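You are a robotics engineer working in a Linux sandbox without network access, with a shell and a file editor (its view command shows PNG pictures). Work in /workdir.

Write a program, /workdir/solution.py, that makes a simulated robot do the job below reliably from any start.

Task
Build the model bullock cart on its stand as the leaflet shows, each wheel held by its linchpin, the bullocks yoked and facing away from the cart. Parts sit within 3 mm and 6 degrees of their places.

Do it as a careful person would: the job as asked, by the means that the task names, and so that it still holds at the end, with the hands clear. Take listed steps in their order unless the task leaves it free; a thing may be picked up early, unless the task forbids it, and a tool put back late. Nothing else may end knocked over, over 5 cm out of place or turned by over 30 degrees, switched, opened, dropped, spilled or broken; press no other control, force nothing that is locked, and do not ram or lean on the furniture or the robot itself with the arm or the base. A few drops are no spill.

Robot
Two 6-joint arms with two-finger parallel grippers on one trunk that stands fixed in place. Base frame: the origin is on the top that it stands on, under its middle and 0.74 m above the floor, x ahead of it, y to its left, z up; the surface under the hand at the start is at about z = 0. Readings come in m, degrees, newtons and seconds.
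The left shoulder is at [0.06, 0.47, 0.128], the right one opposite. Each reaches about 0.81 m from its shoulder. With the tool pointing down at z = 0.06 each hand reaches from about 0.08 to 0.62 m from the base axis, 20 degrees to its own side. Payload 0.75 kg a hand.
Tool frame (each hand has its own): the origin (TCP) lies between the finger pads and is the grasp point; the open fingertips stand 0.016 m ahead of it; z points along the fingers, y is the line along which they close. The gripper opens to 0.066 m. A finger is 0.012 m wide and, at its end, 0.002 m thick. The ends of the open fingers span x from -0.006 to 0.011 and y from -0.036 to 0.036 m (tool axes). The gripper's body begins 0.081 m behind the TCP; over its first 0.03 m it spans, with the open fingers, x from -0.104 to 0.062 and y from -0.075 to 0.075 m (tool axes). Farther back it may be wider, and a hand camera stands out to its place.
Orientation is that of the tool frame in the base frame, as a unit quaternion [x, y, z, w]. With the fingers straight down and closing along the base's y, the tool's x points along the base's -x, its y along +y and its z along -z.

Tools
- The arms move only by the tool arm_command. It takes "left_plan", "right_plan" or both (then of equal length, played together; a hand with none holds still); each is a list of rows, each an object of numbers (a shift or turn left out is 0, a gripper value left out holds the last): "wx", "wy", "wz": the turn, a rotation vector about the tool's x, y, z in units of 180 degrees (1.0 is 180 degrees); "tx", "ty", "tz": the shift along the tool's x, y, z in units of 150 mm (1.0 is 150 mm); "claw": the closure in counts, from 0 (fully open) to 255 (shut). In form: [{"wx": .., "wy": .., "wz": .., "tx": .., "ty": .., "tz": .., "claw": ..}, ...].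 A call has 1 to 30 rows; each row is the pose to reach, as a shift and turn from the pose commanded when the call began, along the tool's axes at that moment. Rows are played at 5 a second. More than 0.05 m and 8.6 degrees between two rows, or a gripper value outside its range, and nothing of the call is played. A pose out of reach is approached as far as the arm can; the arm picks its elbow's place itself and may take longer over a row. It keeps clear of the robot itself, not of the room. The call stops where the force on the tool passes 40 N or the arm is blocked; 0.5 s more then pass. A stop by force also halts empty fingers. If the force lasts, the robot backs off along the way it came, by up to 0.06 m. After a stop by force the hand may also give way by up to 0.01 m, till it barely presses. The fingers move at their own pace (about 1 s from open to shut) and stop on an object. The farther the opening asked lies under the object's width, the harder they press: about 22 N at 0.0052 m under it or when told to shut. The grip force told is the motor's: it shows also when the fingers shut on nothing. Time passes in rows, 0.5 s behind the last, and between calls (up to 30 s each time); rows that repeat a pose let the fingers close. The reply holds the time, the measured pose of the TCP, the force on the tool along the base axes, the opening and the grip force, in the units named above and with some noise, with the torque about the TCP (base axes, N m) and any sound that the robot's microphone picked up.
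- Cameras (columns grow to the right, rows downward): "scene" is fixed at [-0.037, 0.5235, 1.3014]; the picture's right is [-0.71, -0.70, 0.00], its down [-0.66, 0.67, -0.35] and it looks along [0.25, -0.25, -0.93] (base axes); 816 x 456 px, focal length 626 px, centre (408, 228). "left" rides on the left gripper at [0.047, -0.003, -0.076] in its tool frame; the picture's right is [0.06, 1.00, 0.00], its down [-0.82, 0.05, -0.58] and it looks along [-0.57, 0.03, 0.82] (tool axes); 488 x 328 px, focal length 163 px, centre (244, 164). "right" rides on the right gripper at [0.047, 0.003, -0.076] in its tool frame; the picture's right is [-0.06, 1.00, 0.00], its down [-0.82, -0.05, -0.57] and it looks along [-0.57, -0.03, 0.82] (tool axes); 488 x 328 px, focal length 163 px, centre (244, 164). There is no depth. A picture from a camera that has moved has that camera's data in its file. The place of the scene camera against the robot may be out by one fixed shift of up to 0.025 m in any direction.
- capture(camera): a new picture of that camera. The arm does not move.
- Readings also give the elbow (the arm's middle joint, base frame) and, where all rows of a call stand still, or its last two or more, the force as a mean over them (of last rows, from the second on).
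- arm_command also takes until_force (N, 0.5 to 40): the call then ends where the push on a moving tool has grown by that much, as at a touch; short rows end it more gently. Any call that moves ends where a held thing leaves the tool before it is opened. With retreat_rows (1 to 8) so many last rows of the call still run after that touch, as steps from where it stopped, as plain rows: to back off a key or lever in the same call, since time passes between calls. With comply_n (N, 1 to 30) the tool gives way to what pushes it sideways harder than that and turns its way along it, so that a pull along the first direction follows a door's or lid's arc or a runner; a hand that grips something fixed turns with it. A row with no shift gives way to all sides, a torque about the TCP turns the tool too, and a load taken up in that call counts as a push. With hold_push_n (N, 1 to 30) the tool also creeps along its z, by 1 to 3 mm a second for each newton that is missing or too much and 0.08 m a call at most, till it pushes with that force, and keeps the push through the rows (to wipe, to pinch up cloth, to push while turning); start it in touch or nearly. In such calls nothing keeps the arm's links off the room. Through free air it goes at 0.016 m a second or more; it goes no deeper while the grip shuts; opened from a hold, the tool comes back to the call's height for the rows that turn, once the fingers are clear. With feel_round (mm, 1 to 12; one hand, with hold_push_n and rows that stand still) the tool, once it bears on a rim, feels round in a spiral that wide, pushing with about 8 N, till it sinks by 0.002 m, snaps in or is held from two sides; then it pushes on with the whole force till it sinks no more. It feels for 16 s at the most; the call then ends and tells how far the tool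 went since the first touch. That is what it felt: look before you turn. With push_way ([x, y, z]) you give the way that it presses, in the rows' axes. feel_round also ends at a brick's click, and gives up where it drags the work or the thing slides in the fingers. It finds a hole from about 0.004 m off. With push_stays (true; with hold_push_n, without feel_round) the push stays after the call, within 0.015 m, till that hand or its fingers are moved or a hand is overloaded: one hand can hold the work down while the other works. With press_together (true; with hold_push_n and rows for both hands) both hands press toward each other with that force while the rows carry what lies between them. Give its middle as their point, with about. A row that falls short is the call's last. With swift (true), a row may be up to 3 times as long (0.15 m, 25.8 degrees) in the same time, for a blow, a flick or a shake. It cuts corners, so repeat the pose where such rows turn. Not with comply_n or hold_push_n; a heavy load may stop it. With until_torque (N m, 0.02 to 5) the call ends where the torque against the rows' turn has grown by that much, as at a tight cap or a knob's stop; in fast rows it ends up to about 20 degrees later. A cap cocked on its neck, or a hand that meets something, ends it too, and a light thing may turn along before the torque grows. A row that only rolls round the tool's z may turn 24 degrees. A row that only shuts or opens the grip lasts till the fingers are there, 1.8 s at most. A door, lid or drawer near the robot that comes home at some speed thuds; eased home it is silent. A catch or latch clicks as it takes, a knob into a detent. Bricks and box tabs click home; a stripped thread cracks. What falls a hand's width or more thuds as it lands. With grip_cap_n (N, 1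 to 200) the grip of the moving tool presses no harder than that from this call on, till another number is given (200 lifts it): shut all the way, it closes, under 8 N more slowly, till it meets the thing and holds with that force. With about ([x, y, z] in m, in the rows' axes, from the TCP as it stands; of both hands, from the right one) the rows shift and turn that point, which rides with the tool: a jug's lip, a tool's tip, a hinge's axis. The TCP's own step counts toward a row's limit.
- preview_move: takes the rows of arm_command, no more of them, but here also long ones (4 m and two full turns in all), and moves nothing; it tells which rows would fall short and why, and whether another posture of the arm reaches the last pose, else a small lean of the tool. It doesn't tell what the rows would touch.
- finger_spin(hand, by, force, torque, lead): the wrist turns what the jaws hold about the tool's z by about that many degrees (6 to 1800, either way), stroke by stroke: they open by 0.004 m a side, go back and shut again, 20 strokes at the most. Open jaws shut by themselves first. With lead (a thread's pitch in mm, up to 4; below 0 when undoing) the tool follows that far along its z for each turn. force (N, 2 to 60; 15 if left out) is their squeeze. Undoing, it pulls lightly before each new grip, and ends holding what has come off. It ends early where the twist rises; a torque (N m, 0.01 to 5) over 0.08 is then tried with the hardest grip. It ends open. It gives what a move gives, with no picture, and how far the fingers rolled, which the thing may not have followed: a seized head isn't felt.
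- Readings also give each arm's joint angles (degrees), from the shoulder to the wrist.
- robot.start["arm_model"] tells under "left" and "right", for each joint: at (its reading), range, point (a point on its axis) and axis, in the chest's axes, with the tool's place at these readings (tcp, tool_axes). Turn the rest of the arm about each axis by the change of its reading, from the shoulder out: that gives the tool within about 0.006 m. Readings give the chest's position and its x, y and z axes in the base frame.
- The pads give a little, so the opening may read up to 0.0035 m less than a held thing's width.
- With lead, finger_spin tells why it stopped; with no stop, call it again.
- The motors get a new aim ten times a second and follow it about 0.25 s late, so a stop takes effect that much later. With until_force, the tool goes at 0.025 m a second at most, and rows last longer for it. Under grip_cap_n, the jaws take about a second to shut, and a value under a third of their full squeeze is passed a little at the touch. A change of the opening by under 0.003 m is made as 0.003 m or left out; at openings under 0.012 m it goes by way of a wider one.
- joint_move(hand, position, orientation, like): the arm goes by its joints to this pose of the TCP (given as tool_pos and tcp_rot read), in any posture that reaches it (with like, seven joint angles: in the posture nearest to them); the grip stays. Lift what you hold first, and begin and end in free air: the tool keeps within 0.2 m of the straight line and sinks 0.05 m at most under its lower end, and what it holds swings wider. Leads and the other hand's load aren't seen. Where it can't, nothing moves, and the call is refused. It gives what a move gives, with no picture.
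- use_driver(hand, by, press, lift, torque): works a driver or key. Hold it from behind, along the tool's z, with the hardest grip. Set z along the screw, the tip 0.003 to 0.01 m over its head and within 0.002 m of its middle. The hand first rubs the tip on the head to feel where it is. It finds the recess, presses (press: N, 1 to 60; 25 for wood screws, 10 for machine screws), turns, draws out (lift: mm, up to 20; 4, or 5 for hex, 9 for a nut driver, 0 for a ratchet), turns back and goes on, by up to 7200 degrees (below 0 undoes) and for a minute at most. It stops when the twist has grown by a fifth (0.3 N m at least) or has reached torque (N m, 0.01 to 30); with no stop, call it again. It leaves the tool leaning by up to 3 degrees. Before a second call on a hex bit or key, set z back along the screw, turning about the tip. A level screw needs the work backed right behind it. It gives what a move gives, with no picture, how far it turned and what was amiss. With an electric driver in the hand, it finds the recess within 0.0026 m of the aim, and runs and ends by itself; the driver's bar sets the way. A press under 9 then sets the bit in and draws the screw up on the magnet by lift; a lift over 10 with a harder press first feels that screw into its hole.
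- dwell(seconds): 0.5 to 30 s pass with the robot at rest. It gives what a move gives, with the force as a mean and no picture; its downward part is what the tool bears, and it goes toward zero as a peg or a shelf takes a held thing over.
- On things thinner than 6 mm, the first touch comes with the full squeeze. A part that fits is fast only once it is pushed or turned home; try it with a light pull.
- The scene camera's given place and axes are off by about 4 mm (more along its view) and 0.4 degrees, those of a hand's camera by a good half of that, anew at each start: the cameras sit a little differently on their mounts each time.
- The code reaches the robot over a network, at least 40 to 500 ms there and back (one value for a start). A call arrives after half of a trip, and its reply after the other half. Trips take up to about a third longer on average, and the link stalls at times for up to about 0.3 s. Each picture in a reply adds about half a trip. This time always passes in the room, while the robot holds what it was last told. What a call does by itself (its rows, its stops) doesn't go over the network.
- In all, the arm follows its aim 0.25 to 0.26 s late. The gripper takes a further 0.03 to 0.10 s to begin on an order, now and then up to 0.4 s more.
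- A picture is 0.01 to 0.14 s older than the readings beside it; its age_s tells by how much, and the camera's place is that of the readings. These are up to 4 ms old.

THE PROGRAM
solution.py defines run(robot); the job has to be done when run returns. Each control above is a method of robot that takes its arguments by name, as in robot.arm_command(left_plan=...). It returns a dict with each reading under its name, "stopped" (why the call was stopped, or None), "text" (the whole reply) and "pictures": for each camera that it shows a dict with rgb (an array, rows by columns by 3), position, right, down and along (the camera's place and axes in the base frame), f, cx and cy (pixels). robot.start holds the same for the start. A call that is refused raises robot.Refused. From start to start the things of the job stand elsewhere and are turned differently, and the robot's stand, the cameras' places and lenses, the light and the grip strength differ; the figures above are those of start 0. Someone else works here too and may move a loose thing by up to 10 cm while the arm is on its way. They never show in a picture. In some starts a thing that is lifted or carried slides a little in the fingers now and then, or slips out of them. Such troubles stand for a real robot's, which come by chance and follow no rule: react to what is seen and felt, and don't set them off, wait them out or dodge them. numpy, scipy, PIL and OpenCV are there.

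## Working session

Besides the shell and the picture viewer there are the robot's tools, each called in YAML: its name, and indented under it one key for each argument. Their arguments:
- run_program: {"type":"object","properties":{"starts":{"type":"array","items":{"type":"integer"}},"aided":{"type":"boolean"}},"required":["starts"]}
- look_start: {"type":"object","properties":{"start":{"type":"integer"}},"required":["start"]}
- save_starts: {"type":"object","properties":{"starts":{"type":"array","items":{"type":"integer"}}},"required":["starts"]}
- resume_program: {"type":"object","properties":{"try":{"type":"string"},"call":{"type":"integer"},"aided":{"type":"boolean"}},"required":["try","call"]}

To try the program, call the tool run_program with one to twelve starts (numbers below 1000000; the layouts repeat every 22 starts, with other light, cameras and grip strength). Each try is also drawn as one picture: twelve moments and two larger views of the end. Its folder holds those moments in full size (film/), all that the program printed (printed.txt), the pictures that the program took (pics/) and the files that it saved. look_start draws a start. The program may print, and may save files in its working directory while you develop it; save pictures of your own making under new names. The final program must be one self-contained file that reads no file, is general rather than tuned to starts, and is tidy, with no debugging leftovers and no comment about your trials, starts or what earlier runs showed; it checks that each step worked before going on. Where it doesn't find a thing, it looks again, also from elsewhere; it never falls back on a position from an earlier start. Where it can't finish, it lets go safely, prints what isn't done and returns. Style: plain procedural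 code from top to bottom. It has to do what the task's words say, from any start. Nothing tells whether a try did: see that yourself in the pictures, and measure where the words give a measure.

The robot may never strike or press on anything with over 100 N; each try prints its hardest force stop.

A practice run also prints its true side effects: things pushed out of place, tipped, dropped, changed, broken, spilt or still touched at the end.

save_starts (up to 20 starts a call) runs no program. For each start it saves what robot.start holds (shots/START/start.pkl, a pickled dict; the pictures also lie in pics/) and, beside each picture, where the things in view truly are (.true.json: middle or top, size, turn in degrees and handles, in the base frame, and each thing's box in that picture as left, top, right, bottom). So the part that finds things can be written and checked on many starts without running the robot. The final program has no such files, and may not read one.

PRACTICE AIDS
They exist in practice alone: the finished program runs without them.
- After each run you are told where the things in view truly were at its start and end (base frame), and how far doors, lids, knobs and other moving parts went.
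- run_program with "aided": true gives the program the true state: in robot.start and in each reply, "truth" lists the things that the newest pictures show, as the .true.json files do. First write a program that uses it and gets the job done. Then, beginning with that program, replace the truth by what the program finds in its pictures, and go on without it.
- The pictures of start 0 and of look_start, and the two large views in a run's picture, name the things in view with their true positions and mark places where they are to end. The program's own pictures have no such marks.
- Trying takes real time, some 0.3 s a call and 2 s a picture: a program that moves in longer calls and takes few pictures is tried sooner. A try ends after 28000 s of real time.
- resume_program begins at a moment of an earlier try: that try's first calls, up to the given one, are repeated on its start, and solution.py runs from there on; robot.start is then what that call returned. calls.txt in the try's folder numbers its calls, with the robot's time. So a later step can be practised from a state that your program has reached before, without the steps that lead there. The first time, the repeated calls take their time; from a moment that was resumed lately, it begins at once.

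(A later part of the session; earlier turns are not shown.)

```bash
cd /workdir; cat src/p1_geometry.py src/p2_shapes.py
```

```text
import itertools
from contextlib import suppress
from functools import lru_cache
from types import SimpleNamespace

import cv2
import numpy as np
from numpy.linalg import inv, norm
from scipy.spatial import cKDTree
from scipy.spatial.transform import Rotation


class Record(SimpleNamespace):
    """Named values. A record equals only itself."""
    __eq__, __ne__, __hash__ = object.__eq__, object.__ne__, object.__hash__


# ---------------------------------------------------------------- poses

MM, DEG = 1e-3, np.pi / 180
X, Y, Z = np.eye(3)


def frame(place=(0, 0, 0), axes=np.eye(3)):
    pose = np.eye(4)
    pose[:3, :3], pose[:3, 3] = axes, place
    return pose


def turn(axis, angle):
    return frame(axes=cv2.Rodrigues(np.asarray(axis, float) * angle)[0])


def from_twist(twist):
    return frame(twist[:3], cv2.Rodrigues(np.array(twist[3:], float))[0])


def to_twist(pose):
    return np.r_[pose[:3, 3], Rotation.from_matrix(pose[:3, :3]).as_rotvec()]


def adjoint(pose):
    """Carries a twist from the pose's own axes into its parent's."""
    out = np.kron(np.eye(2), pose[:3, :3])
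    out[:3, 3:] = np.cross(pose[:3, 3], pose[:3, :3].T).T
    return out


def apply(pose, points):
    return np.asarray(points) @ pose[:3, :3].T + pose[:3, 3]


def unit(vector):
    return vector / (norm(vector, axis=-1, keepdims=True) + 1e-12)


def spread(mm, degrees):
    """The covariance of a twist with these standard deviations."""
    return np.diag(np.r_[np.broadcast_to(mm, 3) * MM, np.broadcast_to(degrees, 3) * DEG] ** 2)


# ---------------------------------------------------------------- arm kinematics

SHOULDER = {"left": np.array([0.06, 0.47, 0.128]), "right": np.array([0.06, -0.47, 0.128])}
UPPER_ARM, FOREARM, HAND_LENGTH = np.array([0.06, 0, 0.3]), 0.3, 0.1997
FLANGE = turn(Y, np.pi / 2)[:3, :3]


def linkage(side, q):
    """The tool's pose, and a point on and the direction of each joint's axis."""
    axes, directions = np.eye(3), []
    points = [SHOULDER[side]]
    links = (0 * X, UPPER_ARM, FOREARM * X, 0 * X, 0 * X, HAND_LENGTH * X)
    for angle, axis, link in zip(q, (Z, Y, Y, X, Y, X), links):
        directions.append(axes @ axis)
        axes = axes @ cv2.Rodrigues(axis * angle)[0]
        points.append(points[-1] + axes @ link)
    return frame(points[-1], axes @ FLANGE), np.array(points[:-1]), np.array(directions)


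def tool_at(side, q):
    return linkage(side, q)[0]


def jacobian(side, q):
    """The tool's twist, in its own axes, for a turn of each joint."""
    tool, points, directions = linkage(side, q)
    axes = tool[:3, :3]
    return np.hstack([np.cross(directions, tool[:3, 3] - points) @ axes, directions @ axes]).T


def joints_at(side, tool):
    """Elbow-up joint angles for one tool pose or an array of them."""
    tx, ty, tz, place = (tool[..., :3, k] for k in range(4))
    wrist = place - HAND_LENGTH * tz - SHOULDER[side]
    far, upper = norm(wrist, axis=-1), norm(UPPER_ARM)
    rise = np.arcsin(wrist[..., 2] / far)
    at_shoulder = np.arccos(np.clip((upper**2 + far**2 - FOREARM**2) / (2 * upper * far), -1, 1))
    at_wrist = np.arccos(np.clip((FOREARM**2 + far**2 - upper**2) / (2 * FOREARM * far), -1, 1))
    waist, pitch = np.arctan2(wrist[..., 1], wrist[..., 0]), at_wrist - rise
    shoulder = np.arctan2(UPPER_ARM[2], UPPER_ARM[0]) - rise - at_shoulder
    along = np.stack([np.cos(waist) * np.cos(pitch), np.sin(waist) * np.cos(pitch), -np.sin(pitch)], -1)
    across = np.stack([-np.sin(waist), np.cos(waist), 0 * waist], -1)
    roll = np.arctan2((across * tz).sum(-1), (np.cross(across, along) * tz).sum(-1))
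    bend = np.arccos(np.clip((along * tz).sum(-1), -1, 1))
    spin = np.arctan2((along * ty).sum(-1), -(along * tx).sum(-1))
    return np.stack([waist, shoulder, pitch - shoulder, roll, bend, spin], -1)


# ---------------------------------------------------------------- convex solids
# A solid is given, in millimetres, as a stack of rings with equally many corners.


def box(x0, x1, y0, y1, z0, z1):
    return np.array([[(x0, y0, z), (x1, y0, z), (x1, y1, z), (x0, y1, z)] for z in (z0, z1)], float)


def lathe(outline, at=(0, 0, 0), axis=2, corners=20):
    """A round solid from (radius, height) pairs."""
    a = np.arange(corners) * 2 * np.pi / corners
    rings = np.array([np.c_[r * np.cos(a), r * np.sin(a), np.full(corners, h)] for r, h in outline])
    return np.roll(rings, axis + 1, -1) + at


def egg(at, radii, pitch=0):
    a = np.linspace(0.2, np.pi - 0.2, 8)
    ball = lathe(zip(np.sin(a), -np.cos(a)), axis=0, corners=14)
    return apply(turn(Y, pitch * DEG), ball * radii) + at


def rod(start, end, start_radius, end_radius):
    way = np.subtract(end, start)
    axes = Rotation.align_vectors([way], [Z])[0].as_matrix()
    return apply(frame(start, axes), lathe([(start_radius, 0), (end_radius, norm(way))], corners=8))


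def convex(rings):
    """The planes of a solid, and its edges with the normals of the faces at either side."""
    here = np.asarray(rings, float) * MM
    beside = np.roll(here, -1, 1)
    count, corners = here.shape[:2]
    middle = here.mean((0, 1))
    normals = np.vstack([np.cross(beside[1:] - here[:-1], here[1:] - beside[:-1]).reshape(-1, 3),
                         np.cross(here, beside).sum(1)[[0, -1]]])
    on_face = np.vstack([(here[1:] + here[:-1] + beside[1:] + beside[:-1]).reshape(-1, 3) / 4,
                         here.mean(1)[[0, -1]]])
    normals = unit(normals) * np.sign(((on_face - middle) * normals).sum(1))[:, None]
    sides = np.arange((count - 1) * corners).reshape(-1, corners)
    faces = np.vstack([np.full(corners, sides.size), sides, np.full(corners, sides.size + 1)])
    return Record(rings=here, normals=normals, offsets=(normals * on_face).sum(1),
                  middle=middle, radius=norm(here - middle, axis=2).max(),
                  starts=np.vstack([here.reshape(-1, 3), here[:-1].reshape(-1, 3)]),
                  ends=np.vstack([beside.reshape(-1, 3), here[1:].reshape(-1, 3)]),
                  face_a=normals[np.r_[faces[:-1].ravel(), sides.ravel()]],
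                  face_b=normals[np.r_[faces[1:].ravel(), np.roll(sides, 1, 1).ravel()]])


def surface_points(rings, spacing):
    """Points that cover the surface of a solid."""
    ends = [np.broadcast_to(rings[k].mean(0), rings[:1].shape) for k in (0, -1)]
    grid = np.vstack([ends[0], rings, ends[1]])
    grid = np.hstack([grid, grid[:, :1]])
    for _ in range(2):
        steps = np.ceil(norm(np.diff(grid, axis=0), axis=2).max(1) / spacing).astype(int)
        strips = [np.linspace(a, b, n, endpoint=False) for a, b, n in zip(grid, grid[1:], steps)]
        grid = np.vstack(strips + [grid[-1:]]).swapaxes(0, 1)
    points = grid.reshape(-1, 3)
    return points[np.unique(np.round(points / spacing * 1.3), axis=0, return_index=True)[1]]


SMOOTH, CREASE, MOUTH = range(3)


def shape(*pieces):
    """A rigid shape from (paint, rings, holes...) pieces. One without paint only blocks the view."""
    solids, edges = [], []
    for paint, rings, *holes in pieces:
        solid = convex(rings)
        solid.paint, solid.holes = paint, [convex(hole) for hole in holes]
        solids.append(solid)
        for body in ([solid] + solid.holes if paint else []):
            faces = np.array([body.face_a, body.face_b])
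            kind = np.where(faces.prod(0).sum(1) < 0.6, CREASE, SMOOTH)
            on_surface = ((body.starts + body.ends) / 2 @ solid.normals.T - solid.offsets).max(1) > -0.05 * MM
            if body is not solid:
                kind[:] = MOUTH
                faces *= np.where(abs(faces @ body.normals[-1]) > 0.9, 1, -1)[..., None]
            columns = body.starts, body.ends, *faces, kind, np.full(len(kind), paint)
            edges.append([column[on_surface] for column in columns])
    starts, ends, face_a, face_b, kind, paint = map(np.concatenate, zip(*edges))
    middles, radii = np.array([s.middle for s in solids]), np.array([s.radius for s in solids])
    corners = np.vstack([s.rings.reshape(-1, 3) for s in solids])
    middle = (corners.min(0) + corners.max(0)) / 2
    return Record(solids=solids, middles=middles, radii=radii, corners=corners, middle=middle,
                  radius=norm(corners - middle, axis=1).max(), starts=starts, ends=ends,
                  face_a=face_a, face_b=face_b, kind=kind, paint=paint)


# ---------------------------------------------------------------- shapes (millimetres)
# The stand's frame is the cart's: x points from the axle to the bullocks and y to the cart's left.

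SIDES = (1, -1)
AXLE_X, AXLE_Z, PIN_Y = -65, 58, 60
PEGS_X, YOKE_X = (-88, -45), 97.6


def peg(x, radius, foot, top):
    return "brown", lathe([(radius, foot), (radius, top - 2), (radius - 1, top)], (x, 0, 0))


def spindle(side):
    outline = [(5, 34 * side), (5, 65 * side), (2.6, 70 * side)]
    return "steel", lathe(outline, (AXLE_X, 0, AXLE_Z), axis=1, corners=12)


STAND = shape(
    ("grey", box(-135, 135, -80, 80, 2, 16), *[box(41.4, 102.6, 20.4 * s, 43.6 * s, 8, 16) for s in SIDES]),
    ("black", box(-90, -30, -7.2, 7.2, 16, 50)),
    ("brown", box(-100, -20, -18, 18, 50, 68)),
    ("brown", box(-73, -57, -34, 34, 50, 67)),
    *[spindle(s) for s in SIDES], *[peg(x, 3.8, 68, 79.5) for x in PEGS_X])
BOARD = shape(("pine", box(-140, 140, -130, 130, 0, 14)))
LEAFLET = shape(("white", apply(turn(Y, 35.8 * DEG), box(-2, 0, -240, 240, 0, 326))))
WHEEL = shape(
    ("red", lathe([(10.4, -10), (10.4, 10)]), lathe([(5.3, -10), (5.3, 10)])),
    ("tyre", lathe([(40, -4), (40, 4)], corners=48), lathe([(33, -4), (33, 4)], corners=48)),
    ("", lathe([(32, -1.5), (32, 1.5)])))
PIN = shape(
    ("brass", lathe([(0.5, 0), (1.15, 2.2), (1.15, 12.7)])),
    ("brass", lathe([(2.75, 12.7), (2.75, 19.9)])),
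    ("brass", lathe([(2.9, 19.9), (6, 23), (6, 34.1), (3.1, 37.1)])))
DOLL = shape(
    ("green", lathe([(5.8, 0), (7, 1.4), (7, 22.5), (6.5, 25), (3.8, 28.3)])),
    ("skin", egg((0, 0, 32.6), (5.7, 5.9, 5.9), 90)),
    ("green", egg((0, 0, 37.5), (3.6, 6.7, 6.7), 90)))
YOKE = shape(
    ("orange", box(-6.5, 6.5, -50, 50, 0, 10), lathe([(4, 0), (4, 10)])),
    *[("orange", egg((0, 51 * s, 5), (5.5, 5.3, 5.2))) for s in SIDES])
BED = shape(
    ("yellow", box(-125, 0, -28, 28, 0, 12), *[box(-117.8, -32.3, 18.9 * s, 25.1 * s, 4, 12) for s in SIDES],
     *[lathe([(4.7, 0), (4.7, 12)], (x, 0, 0)) for x in PEGS_X], lathe([(7.7, 4), (7.7, 12)], (-14, 0, 0))),
    ("yellow", box(-1, 106.3, -5.9, 5.9, 0.2, 11.9)),
    peg(YOKE_X, 3.5, 12, 26.1))
RAIL = shape(
    ("blue", box(-46.1, 46.1, -2.35, 2.35, 36, 42.7)),
    ("blue", box(-42, 42, -2.35, 2.35, 0.2, 12.1)),
    *[("blue", box(x - 2.9, x + 2.9, -1.8, 1.8, 12.1, 36)) for x in np.linspace(-38.4, 38.4, 7)])


def bullock(coat):
    pieces = [("pink", egg((-8.2, 0, 55.2), (13.1, 13.2, 14.3))),
              ("green", box(-29.8, 29.8, -11, 11, 0.2, 7.4)),
              (coat, egg((-3.9, 0, 51.9), (32.2, 12.6, 16.3))),
              (coat, egg((4.1, 0, 69), (8, 6.1, 8.1))),
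              (coat, egg((26, 0, 60.1), (14.9, 7.6, 11.2))),
              (coat, egg((45.1, 0, 64.1), (11.9, 7.2, 7.9), 35)),
              (coat, rod((-33, 0, 55.7), (-38.7, 0, 44.9), 1.1, 1.1)),
              (coat, rod((-38.7, 0, 44.9), (-37.8, 0, 27.4), 1.1, 1.1))]
    for s in SIDES:
        pieces += [(coat, rod((x, 5.9 * s, 7.4), (x, 6.5 * s, 46), 2.8, 4.4)) for x in (-23.9, 17.4)]
        pieces += [(coat, egg((40.1, 9.6 * s, 66), (1.5, 3.9, 2))),
                   ("orange", rod((41.2, 3 * s, 68.2), (41.1, 8 * s, 76.8), 2.1, 1.6)),
                   ("orange", rod((41.1, 8 * s, 76.8), (42.1, 6 * s, 86), 1.6, 0.6))]
    return shape(*pieces)


# The hand, in the tool's frame. The middle of a fingertip's edge is at TIP.
TIP = np.array([3.7, 0, 15.7])


def finger_ring(z, outer=None):
    back = TIP[2] - z
    near, far, inner, outer = -1.4 - 0.36 * back, 8.9 + 0.19 * back, 0.1 * back - 0.1, outer or 0.8 + 0.48 * back
    return [(near, inner, z), (far, inner, z), (far, outer, z), (near, outer, z)]


FINGER_END = np.array([finger_ring(TIP[2]), finger_ring(-25)])
FINGER_ROOT = [np.array([finger_ring(-25), finger_ring(-42, 25), finger_ring(-58, 25)]),
               lathe([(10, 7.3), (10, 26.5)], (16, 0, -50.5), axis=1, corners=12), box(-19, 18.5, 7.6, 26, -81, -57)]
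PALM = [box(-25, 20, -78, 78, -103, -74), box(-105, -25, -22, 22, -135, -88), box(-32, 32, -32, 32, -200, -103)]
CAMERA_BOX = box(20, 60, -12, 12, -111, -74)


def hand_shape(gap):
    pieces = [("black", FINGER_END)] + [("", rings) for rings in FINGER_ROOT]
    fingers = [(paint, (rings + Y * gap / 2 / MM) * (1, s, 1)) for s in SIDES for paint, rings in pieces]
    return shape(*fingers, *[("", rings) for rings in PALM])


def balls(solids, spacing, radius):
    """Balls (x, y, z, radius) in metres that cover some solids."""
    points = np.vstack([surface_points(rings, spacing) for rings in solids])
    return np.c_[points, np.full(len(points), radius)] * MM


FINGER_BALLS = np.vstack([balls([np.array([finger_ring(TIP[2]), finger_ring(0)])], 3, 0),
                          balls([np.array([finger_ring(0), finger_ring(-25)])], 5, 1.5), balls(FINGER_ROOT, 12, 5)])
PALM_BALLS = balls(PALM + [CAMERA_BOX], 20, 10)
BASE_BALLS = balls([lathe([(105, 0), (105, 7)]), lathe([(75, 7), (75, 80)]), lathe([(50, 80), (50, 180)])], 7, 0)


def hand_balls(gap):
    finger = FINGER_BALLS + (0, gap / 2, 0, 0)
    return np.vstack([finger, finger * (1, -1, 1, 1), PALM_BALLS])


def skin(form):
    """Balls that cover a shape, closer together on its small solids and along its sharp edges."""
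    sharp = form.kind == CREASE
    lines = [np.linspace(a, b, int(norm(a - b) / (2 * MM)), endpoint=False)
             for a, b in zip(form.starts[sharp], form.ends[sharp])]
    faces = [balls([solid.rings / MM], np.clip(solid.radius / MM / 12, 2.5, 7), 0) for solid in form.solids]
    return np.vstack(faces + [np.c_[line, np.zeros(len(line))] for line in lines])
```

```bash
cd /workdir; cat src/p3_edges.py src/p4_filter.py
```

```text
# ---------------------------------------------------------------- fitting a shape to a picture
# In this part a "pose" is that of a shape in the camera's frame.

CHANCE_MERIT = 0.35

# Ranges of hue (degrees), richness and brightness within which a pixel shows a paint.
# Richness is the saturation, raised toward yellow because glare shifts warm colours that way.
RED, DARK = ((-10, 12), (0.42, 9), (0.18, 2)), ((-999, 999), (-1, 0.5), (-1, 0.42))
PAINTS = {
    "red": [RED], "black": [DARK], "tyre": [RED, ((-999, 999), (-1, 0.55), (-1, 0.55))],
    "orange": [((10, 31), (0.62, 9), (0.3, 2)), ((17, 36), (0.38, 9), (0.88, 2))],
    "brass": [((26, 63), (0.7, 9), (0.25, 2))],
    "yellow": [((33, 66), (0.7, 9), (0.2, 2))],
    "green": [((85, 150), (0.6, 9), (0.12, 2))],
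    "blue": [((210, 255), (0.5, 9), (0.12, 2))],
    "pink": [((-35, -8), (0.35, 9), (0.2, 2))],
    "pine": [((29, 90), (0.17, 0.7), (0.2, 2))],
    "brown": [((13, 34), (0.2, 0.8), (0.12, 2))],
    "white": [((-999, 999), (-1, 0.35), (0.42, 2))],
    "grey": [((-999, 999), (-1, 0.28), (0.15, 2))],
}


@lru_cache(8)
def colour_levels(picture):
    hue, saturation, value = cv2.split(cv2.cvtColor(picture.rgb / 255, cv2.COLOR_RGB2HSV))
    hue = (hue + 80) % 360 - 80
    return hue, saturation * (1 + 0.05 * np.clip(hue - 30, 0, 30)), value


@lru_cache(80)
def likeness(picture, paint, blur):
    """For each pixel, how well its colour suits the paint, from 0 to 1."""
    if blur:
        return cv2.GaussianBlur(likeness(picture, paint, 0), (0, 0), blur)
    best = 0
    for ranges in PAINTS[paint]:
        like = 1
        for level, (low, high), soft in zip(colour_levels(picture), ranges, (6, 0.18, 0.12)):
            like = like * np.clip(0.5 + np.minimum(level - low, high - level) / soft, 0, 1)
        best = np.maximum(best, like)
    if paint == "brass":
        # A narrow glint beside brass is brass too.
        glint = cv2.morphologyEx(picture.rgb[..., 1], cv2.MORPH_TOPHAT, np.ones((9, 9)))
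        best = np.maximum(best, np.clip(glint / 25 - 0.6, 0, 1) * cv2.dilate(best, np.ones((7, 7))))
    return best


@lru_cache(24)
def edge_maps(picture, blur):
    """For eight directions, one below the other, how near each pixel is to an edge that faces that way."""
    if blur:
        grown = cv2.dilate(edge_maps(picture, 0), np.ones((2 * blur - 1, 2 * blur - 1)))
        return cv2.GaussianBlur(grown, (0, 0), 0.7 * blur)
    dx, dy = (cv2.Sobel(picture.rgb, -1, k, 1 - k, scale=0.057) for k in (1, 0))
    xx, xy, yy = (cv2.transform(product, np.ones((1, 3))) for product in (dx * dx, dx * dy, dy * dy))
    peak = cv2.dilate(xx + yy, np.ones((3, 3))) + 1e-3
    ways = np.array([(np.cos(a) ** 2, np.sin(2 * a), np.sin(a) ** 2) for a in np.arange(8) * np.pi / 8], np.float32)
    return np.vstack(np.tensordot(ways, [xx, xy, yy] / peak, 1) ** 2 * np.clip((peak**0.5 - 2) / 6, 0, 1))


def pixels(picture, points):
    return points[..., :2] / np.maximum(points[..., 2:], 1e-3) * picture.f + picture.centre


def in_frame(picture, uv, border=3):
    return ((uv > border) & (uv < np.array(picture.rgb.shape[1::-1]) - border)).all(-1)


def read_at(image, uv):
    return cv2.remap(image, uv.astype(np.float32), None, cv2.INTER_LINEAR, borderMode=cv2.BORDER_REPLICATE)


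def crossing(solid, eye, rays, grown):
    """Where rays enter and leave a solid, as fractions of their length."""
    slope = rays @ solid.normals.T + 1e-13
    at = (solid.offsets + grown - solid.normals @ eye) / slope
    return np.where(slope < 0, at, -9).max(1), np.where(slope > 0, at, 9).min(1)


def hidden(form, pose, points, halo=0.0):
    """Which points lie behind a shape, or within an angle of its outline."""
    eye, rays = -pose[:3, 3] @ pose[:3, :3], points @ pose[:3, :3]
    length, middles = norm(rays, axis=1), form.middles - eye
    distance, ahead = norm(middles, axis=1), unit(rays) @ middles.T
    grown = distance * halo if halo else np.full(len(distance), -0.15 * MM)
    nearest = np.clip(ahead, 0, length[:, None])
    close = distance**2 - 2 * nearest * ahead + nearest**2 < (form.radii + 2 * abs(grown)) ** 2
    behind = np.zeros(len(points), bool)
    for k in np.flatnonzero(close.any(0)):
        solid, i = form.solids[k], np.flatnonzero(close[:, k] & ~behind)
        enter, leave = crossing(solid, eye, rays[i], grown[k])
        leave = np.minimum(leave, 1 - (0.2 * MM + 3 * max(grown[k], 0)) / length[i])
        hit = (enter < leave) & (leave > 0)
        for hole in solid.holes:
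            opens, closes = crossing(hole, eye, rays[i], abs(grown[k]) + 0.01 * MM)
            hit &= (opens > enter) | (closes < leave)
        behind[i[hit]] = True
    return behind


def outline(picture, form, pose, blockers):
    """Points, some pixels apart, along the edges of a shape that the camera sees."""
    step = 1.5 if form.radius < 0.03 else 2.5
    to_eye = -pose[:3, 3] @ pose[:3, :3] - form.starts
    seen_a, seen_b = (to_eye * form.face_a).sum(1) > 0, (to_eye * form.face_b).sum(1) > 0
    rim = seen_a != seen_b
    starts, ends = apply(pose, form.starts), apply(pose, form.ends)
    edge = np.flatnonzero((rim | (form.kind != SMOOTH) & seen_a) & (np.maximum(starts[:, 2], ends[:, 2]) > 0.02))
    a, b = starts[edge], ends[edge]
    cut = a + (b - a) * ((0.02 - a[:, 2:]) / (b[:, 2:] - a[:, 2:] + 1e-12))
    a, b = np.where(a[:, 2:] < 0.02, cut, a), np.where(b[:, 2:] < 0.02, cut, b)
    run = pixels(picture, b) - pixels(picture, a)
    marks = np.r_[0, np.cumsum(norm(run, axis=1))]
    along = np.arange(step / 2, marks[-1], step)
    i = np.searchsorted(marks, along) - 1
    part = ((along - marks[i]) / (marks[i + 1] - marks[i]))[:, None]
    points = a[i] + (b - a)[i] * part * a[i, 2:] / (part * a[i, 2:] + (1 - part) * b[i, 2:])
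    keep = np.flatnonzero(in_frame(picture, pixels(picture, points)))
    keep = keep[~hidden(form, pose, points[keep])]
    for other, where in blockers:
        keep = keep[~hidden(other, where, points[keep], 1.5 / picture.f)]
    points, edge, normal = points[keep], edge[i[keep]], unit(run[i[keep]])[:, ::-1] * (1, -1)
    slope = np.c_[normal, -(normal * points[:, :2]).sum(1) / points[:, 2]] * picture.f / points[:, 2:]
    slope = slope @ pose[:3, :3]
    outward = np.where((slope * (form.face_a + form.face_b)[edge]).sum(1) < 0, -1, 1)[:, None]
    slope = np.c_[slope, np.cross(apply(inv(pose), points), slope)] * outward
    uv, normal, outer = pixels(picture, points), normal * outward, rim[edge]
    beyond = np.c_[(uv + 2 * normal - picture.centre) / picture.f, np.ones(len(uv))]
    outer[outer] = ~hidden(form, pose, beyond[outer])
    return Record(points=points, uv=uv, normal=normal, slope=slope, rim=rim[edge], outer=outer,
                  paint=form.paint[edge], edge=edge, weight=np.where(outer | (form.kind[edge] == MOUTH), 1, 0.3))


def across(edges, offsets, aside=0.0):
    """Pixel positions on lines across the edges."""
    start = edges.uv + aside * edges.normal[:, ::-1] * (1, -1)
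    return start[:, None] + np.asarray(offsets)[:, None] * edges.normal[:, None]


def paint_merit(picture, edges, uv, blur=0):
    """How well the colours on either side of each edge point would suit it at some pixel positions."""
    merit, step = np.full(uv.shape[:2], 0.7), edges.normal[:, None] * (1.5 + 0.6 * blur)
    for paint in PAINTS.keys() & set(edges.paint):
        i = edges.paint == paint
        inside, outside = (read_at(likeness(picture, paint, 0.6 * blur), uv[i] + s * step[i]) for s in (-1, 1))
        merit[i] = np.where(edges.outer[i, None], inside * (1 - 0.9 * outside), 0.8 * np.maximum(inside, outside))
    return merit


def merits(picture, edges, poses, blur):
    """How well an outline lies on the picture after each of some motions in the camera's frame."""
    uv = pixels(picture, np.einsum("kij,nj->nki", poses[:, :3, :3], edges.points, optimize=True) + poses[:, :3, 3])
    layer = np.rint(np.arctan2(*edges.normal.T[::-1]) / np.pi * 8) % 8
    sharp = read_at(edge_maps(picture, blur), uv + np.outer(layer, (0, len(picture.rgb)))[:, None])
    colour = paint_merit(picture, edges, uv, blur)
    merit = np.where(in_frame(picture, uv, 0), 0.3 * sharp + 0.4 * sharp * colour + 0.3 * colour, 0.3)
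    return np.average(merit, 0, edges.weight)


def motions(pose, about, twists):
    """Twists of a shape about one of its points, as motions in the camera's frame."""
    moves = np.tile(frame(), (len(twists), 1, 1))
    moves[:, :3, :3], moves[:, :3, 3] = Rotation.from_rotvec(twists[:, 3:]).as_matrix(), twists[:, :3]
    return pose @ frame(about) @ moves @ inv(pose @ frame(about))


def thinned(edges, count):
    step = len(edges.uv) // count + 1
    return Record(**{name: column[::step] for name, column in vars(edges).items()})


def rough_fits(picture, form, pose, doubt, blockers):
    """A few poses within the doubt that suit the picture, from a search that narrows step by step."""
    carry, chance = adjoint(frame(-form.middle)), np.random.default_rng(0)
    root = np.linalg.cholesky(carry @ doubt @ carry.T + 1e-14 * np.eye(6))
    first = outline(picture, form, pose, blockers)
    to_pixels = first.slope @ inv(carry) @ root
    wide = np.percentile(norm(to_pixels, axis=1), 75)
    leaders, size = [np.zeros(6)], 1.15
    for stage in range(int(np.clip(np.log2(wide + 0.1) + 2, 2, 6))):
        blur, found = int(np.clip(size * wide / 5, 1, 5)), []
        for leader in leaders:
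            start = motions(pose, form.middle, leader[None] @ root.T)[0]
            edges = outline(picture, form, start @ pose, blockers) if stage else first
            if len(edges.uv) < 8:
                continue
            share, edges = min(edges.weight.sum() / first.weight.sum(), 1.25), thinned(edges, 110)
            tries = leader + chance.normal(size=(240 if stage else 1500, 6)) * size
            for _ in range(2):
                moves = motions(pose, form.middle, tries @ root.T) @ inv(start)
                score = 70 * share * (merits(picture, edges, moves, blur) - CHANCE_MERIT) - 0.5 * (tries**2).sum(1)
                order = np.argsort(-score)[:len(tries) // 20]
                found += zip(score[order], tries[order])
                tries = np.repeat(tries[order], 12, 0) + chance.normal(size=(12 * len(order), 6)) * size * 0.35
        leaders = []
        for _, candidate in sorted(found, key=lambda pair: -pair[0]):
            if all(np.std(to_pixels @ (candidate - other)) > max(0.35 * size * wide, 1) for other in leaders):
                leaders.append(candidate)
            if len(leaders) >= (5 if size * wide > 4 else 3):
                break
        size *= 0.5
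    return [move @ pose for move in motions(pose, form.middle, np.reshape(leaders, (-1, 6)) @ root.T)]


def match_edges(picture, edges, reach):
    """For each edge point, how far off the picture's edge is and how far that can be trusted."""
    offsets = np.arange(-reach - 1, reach + 1.01, 0.25)
    light = sum(read_at(picture.light, across(edges, offsets, aside)) for aside in (-1, 0, 1)) / 3
    change = norm((light[:, 4:] - light[:, :-4]) * 116 * (light.mean(1, keepdims=True) + 0.004) ** -0.55, axis=2)
    offsets, before, here, after = offsets[3:-3], change[:, :-2], change[:, 1:-1], change[:, 2:]
    colour = 0.4 + 0.6 * paint_merit(picture, edges, across(edges, offsets))
    merit = ((here >= before) & (here > after)) * np.minimum(here, 25) ** 0.7 * colour * np.exp(-((offsets / reach) ** 2))
    at = np.arange(len(merit)), merit.argmax(1)
    bend = np.minimum(before[at] - 2 * here[at] + after[at], -1e-6)
    trust = np.clip((here[at] - 3) / 9, 0, 1) * (merit[at] > 0)
    return offsets[at[1]] + 0.125 * (before[at] - after[at]) / bend, trust, colour[at]


def crowded(edges):
    """Edge points with a second edge so close beside them that the two blur into one."""
    i, j = cKDTree(edges.uv).query_pairs(3, output_type="ndarray").T
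    apart = abs(((edges.uv[i] - edges.uv[j]) * edges.normal[i]).sum(1))
    twin = (abs((edges.normal[i] * edges.normal[j]).sum(1)) > 0.93) & (apart > 0.5) & (apart < 2.3)
    return np.isin(np.arange(len(edges.uv)), np.r_[i[twin], j[twin]])


def fine_fit(picture, form, pose, expected, doubt, blockers):
    """Least-squares fit of the edges: the pose, its normal equations and how well it is borne out."""
    prior = np.diag(np.full(7, 1 / 0.25**2))
    prior[:6, :6] = inv(doubt + 1e-14 * np.eye(6))
    for reach in (3.5, 2.2, 1.5):
        edges = outline(picture, form, pose, blockers)
        if len(edges.uv) < 12:
            return None
        error, trust, colour = match_edges(picture, edges, reach)
        base = trust * colour * np.where(crowded(edges), 0.3, 2) * np.where(edges.rim, 1, 0.5)
        # The seventh unknown is how much fatter the outline looks than it is.
        slope, step = np.c_[edges.slope, edges.rim], np.zeros(7)
        pull = prior @ np.r_[to_twist(inv(expected) @ pose), 0]
        for scale in np.array([2, 1.4, 1, 1]) * reach / 3.2:
            weighted = slope.T * base / (1 + ((error - slope @ step) / scale) ** 2) ** 2
            step = np.linalg.solve(weighted @ slope + prior, weighted @ error - pull)
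        anchor, pose = pose, pose @ from_twist(step[:6])
    matrix, vector = weighted @ slope, weighted @ error
    share = matrix[:6, 6] / (matrix[6, 6] + prior[6, 6])
    edges.good = (trust > 0.25) & (abs(error - slope @ step) < 0.8)
    colour = paint_merit(picture, edges, edges.uv[:, None])[:, 0]
    close = np.minimum(2 * trust, 1) / (1 + ((error - slope @ step) / 0.7) ** 4)
    return Record(pose=pose, anchor=anchor, edges=edges, count=int(edges.good.sum()),
                  matrix=matrix[:6, :6] - np.outer(share, matrix[6, :6]), vector=vector[:6] - share * vector[6],
                  support=np.average(edges.good, weights=edges.weight),
                  merit=np.average(0.4 * close + 0.4 * close * colour + 0.2 * colour, weights=edges.weight))


# ---------------------------------------------------------------- what is where
# One Kalman filter holds the pose of every body (hands, cameras, things) and the errors of the
# joint readings. A body's pose is kept in the frame of its parent: a hand, the stand or none.

world = Record()
WOBBLE = spread(0.3, 0.12)


def new_states(doubt):
    size = len(world.doubt)
    world.doubt = np.pad(world.doubt, (0, 6))
    world.doubt[size:, size:] = doubt
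    return slice(size, size + 6)


def new_body(name, form, pose, doubt, parent=None):
    body = Record(name=name, form=form, pose=pose, parent=parent, slot=new_states(doubt),
                  side=None, known=True, misses=0)
    world.bodies.append(body)
    return body


def locate(body):
    """A body's pose in the base frame, and its twist per unit of each state of the filter."""
    above, slope = locate(body.parent) if body.parent else (frame(), np.zeros((6, len(world.doubt))))
    if body.side:
        above = tool_at(body.side, body.joints + body.offsets)
        slope[:, body.offset_slot] = jacobian(body.side, body.joints + body.offsets)
    slope = adjoint(inv(body.pose)) @ slope
    slope[:, body.slot] += np.eye(6)
    return above @ body.pose, slope


def place_of(body):
    return locate(body)[0]


def relative(base, body):
    """As locate, but in the frame of another body."""
    (base_pose, base_slope), (pose, slope) = locate(base), locate(body)
    pose = inv(base_pose) @ pose
    return pose, slope - adjoint(inv(pose)) @ base_slope


def shift_states(change):
    for body in world.bodies:
        body.pose = body.pose @ from_twist(change[body.slot])
        if body.side:
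            body.offsets = body.offsets + change[body.offset_slot]


def blend(measure, matrix, vector):
    """Takes in normal equations for a twist; measure() gives that twist and its slope."""
    done = np.zeros(len(world.doubt))
    for _ in range(3):
        twist, slope = measure()
        gain = world.doubt @ slope.T @ inv(np.eye(6) + matrix @ slope @ world.doubt @ slope.T)
        change = gain @ (vector + matrix @ (slope @ done - twist))
        shift_states(change - done)
        done = change
    doubt = world.doubt - gain @ matrix @ slope @ world.doubt
    world.doubt = (doubt + doubt.T) / 2


def own_doubt(body, doubt, about):
    """A doubt that is given in the frame about, in the body's own frame."""
    carry = adjoint(inv(place_of(body)) @ about)
    return carry @ doubt @ carry.T


def loosen(body, doubt):
    world.doubt[body.slot, body.slot] += doubt


def attach(body, parent):
    """Makes a body, where it is now, ride with a new parent."""
    body.pose, slope = relative(parent, body) if parent else locate(body)
    body.parent = parent
    carry = np.eye(len(world.doubt))
    carry[body.slot] = slope
    world.doubt = carry @ world.doubt @ carry.T


def set_joints(arm, joints):
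    """New readings. The part of their error that depends on the posture fades into a new one."""
    kept = np.exp(-abs(joints - arm.joints).sum() / 1.0 - 0.01)
    arm.joints, arm.pose = joints, from_twist(kept * to_twist(arm.pose))
    world.doubt[arm.slot] *= kept
    world.doubt[:, arm.slot] *= kept
    world.doubt[arm.slot, arm.slot] += (1 - kept**2) * WOBBLE


def take_fit(picture, body, fit):
    """Takes a fit into the filter, trusting it no further than the model and the lens allow."""
    middle = fit.edges.points.mean(0)
    distance = norm(middle) / MM
    sight = frame(middle, Rotation.align_vectors([middle], [Z])[0].as_matrix())
    carry = adjoint(inv(fit.anchor) @ sight)
    floor = carry @ spread(distance * np.array([6e-4, 6e-4, 2e-3]), 0.08) @ carry.T
    weight = 1 / (1 + fit.count / 300)
    soften = inv(np.eye(6) + weight * fit.matrix @ floor) * weight

    def measure():
        pose, slope = relative(picture.arm.camera, body)
        return to_twist(inv(fit.anchor) @ pose), slope

    blend(measure, soften @ fit.matrix, soften @ fit.vector)


def blockers_in(picture, but):
    """The shapes, with their poses in the camera's frame, that may hide the body but."""
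    view = inv(place_of(picture.arm.camera))
    return [(body.form, view @ place_of(body)) for body in world.bodies
            if body.form and body.known and body is not but]


def best_fit(picture, form, expected, doubt, blockers):
    """The best fit of a shape within a doubt, or None if too little of it would be in view."""
    edges = outline(picture, form, expected, blockers)
    if len(edges.uv) < 10:
        return None
    wide = np.percentile(((edges.slope @ doubt) * edges.slope).sum(1), 90) ** 0.5
    starts = [expected] * int(wide < 3) + (rough_fits(picture, form, expected, doubt, blockers) if wide > 0.8 else [])
    fits = [fit for fit in (fine_fit(picture, form, start, expected, doubt, blockers) for start in starts) if fit]
    for fit in fits:
        off = to_twist(inv(expected @ frame(form.middle)) @ fit.pose @ frame(form.middle))
        off = adjoint(frame(form.middle)) @ off
        fit.surprise = off @ np.linalg.solve(doubt + spread(0.1, 0.05), off)
        fit.score = (fit.merit - CHANCE_MERIT) * min(fit.edges.weight.sum() / edges.weight.sum(), 1.25)
        fit.score -= fit.surprise / 300
        fit.evidence = (fit.merit - CHANCE_MERIT) * fit.edges.weight.sum() ** 0.5 - 1
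    return max(fits, key=lambda fit: fit.score, default=None)


def fit_body(picture, body, extra=0):
    """Fits a body near where the filter expects it, give or take an extra doubt."""
    expected, slope = relative(picture.arm.camera, body)
    return best_fit(picture, body.form, expected, slope @ world.doubt @ slope.T + extra, blockers_in(picture, body))
```

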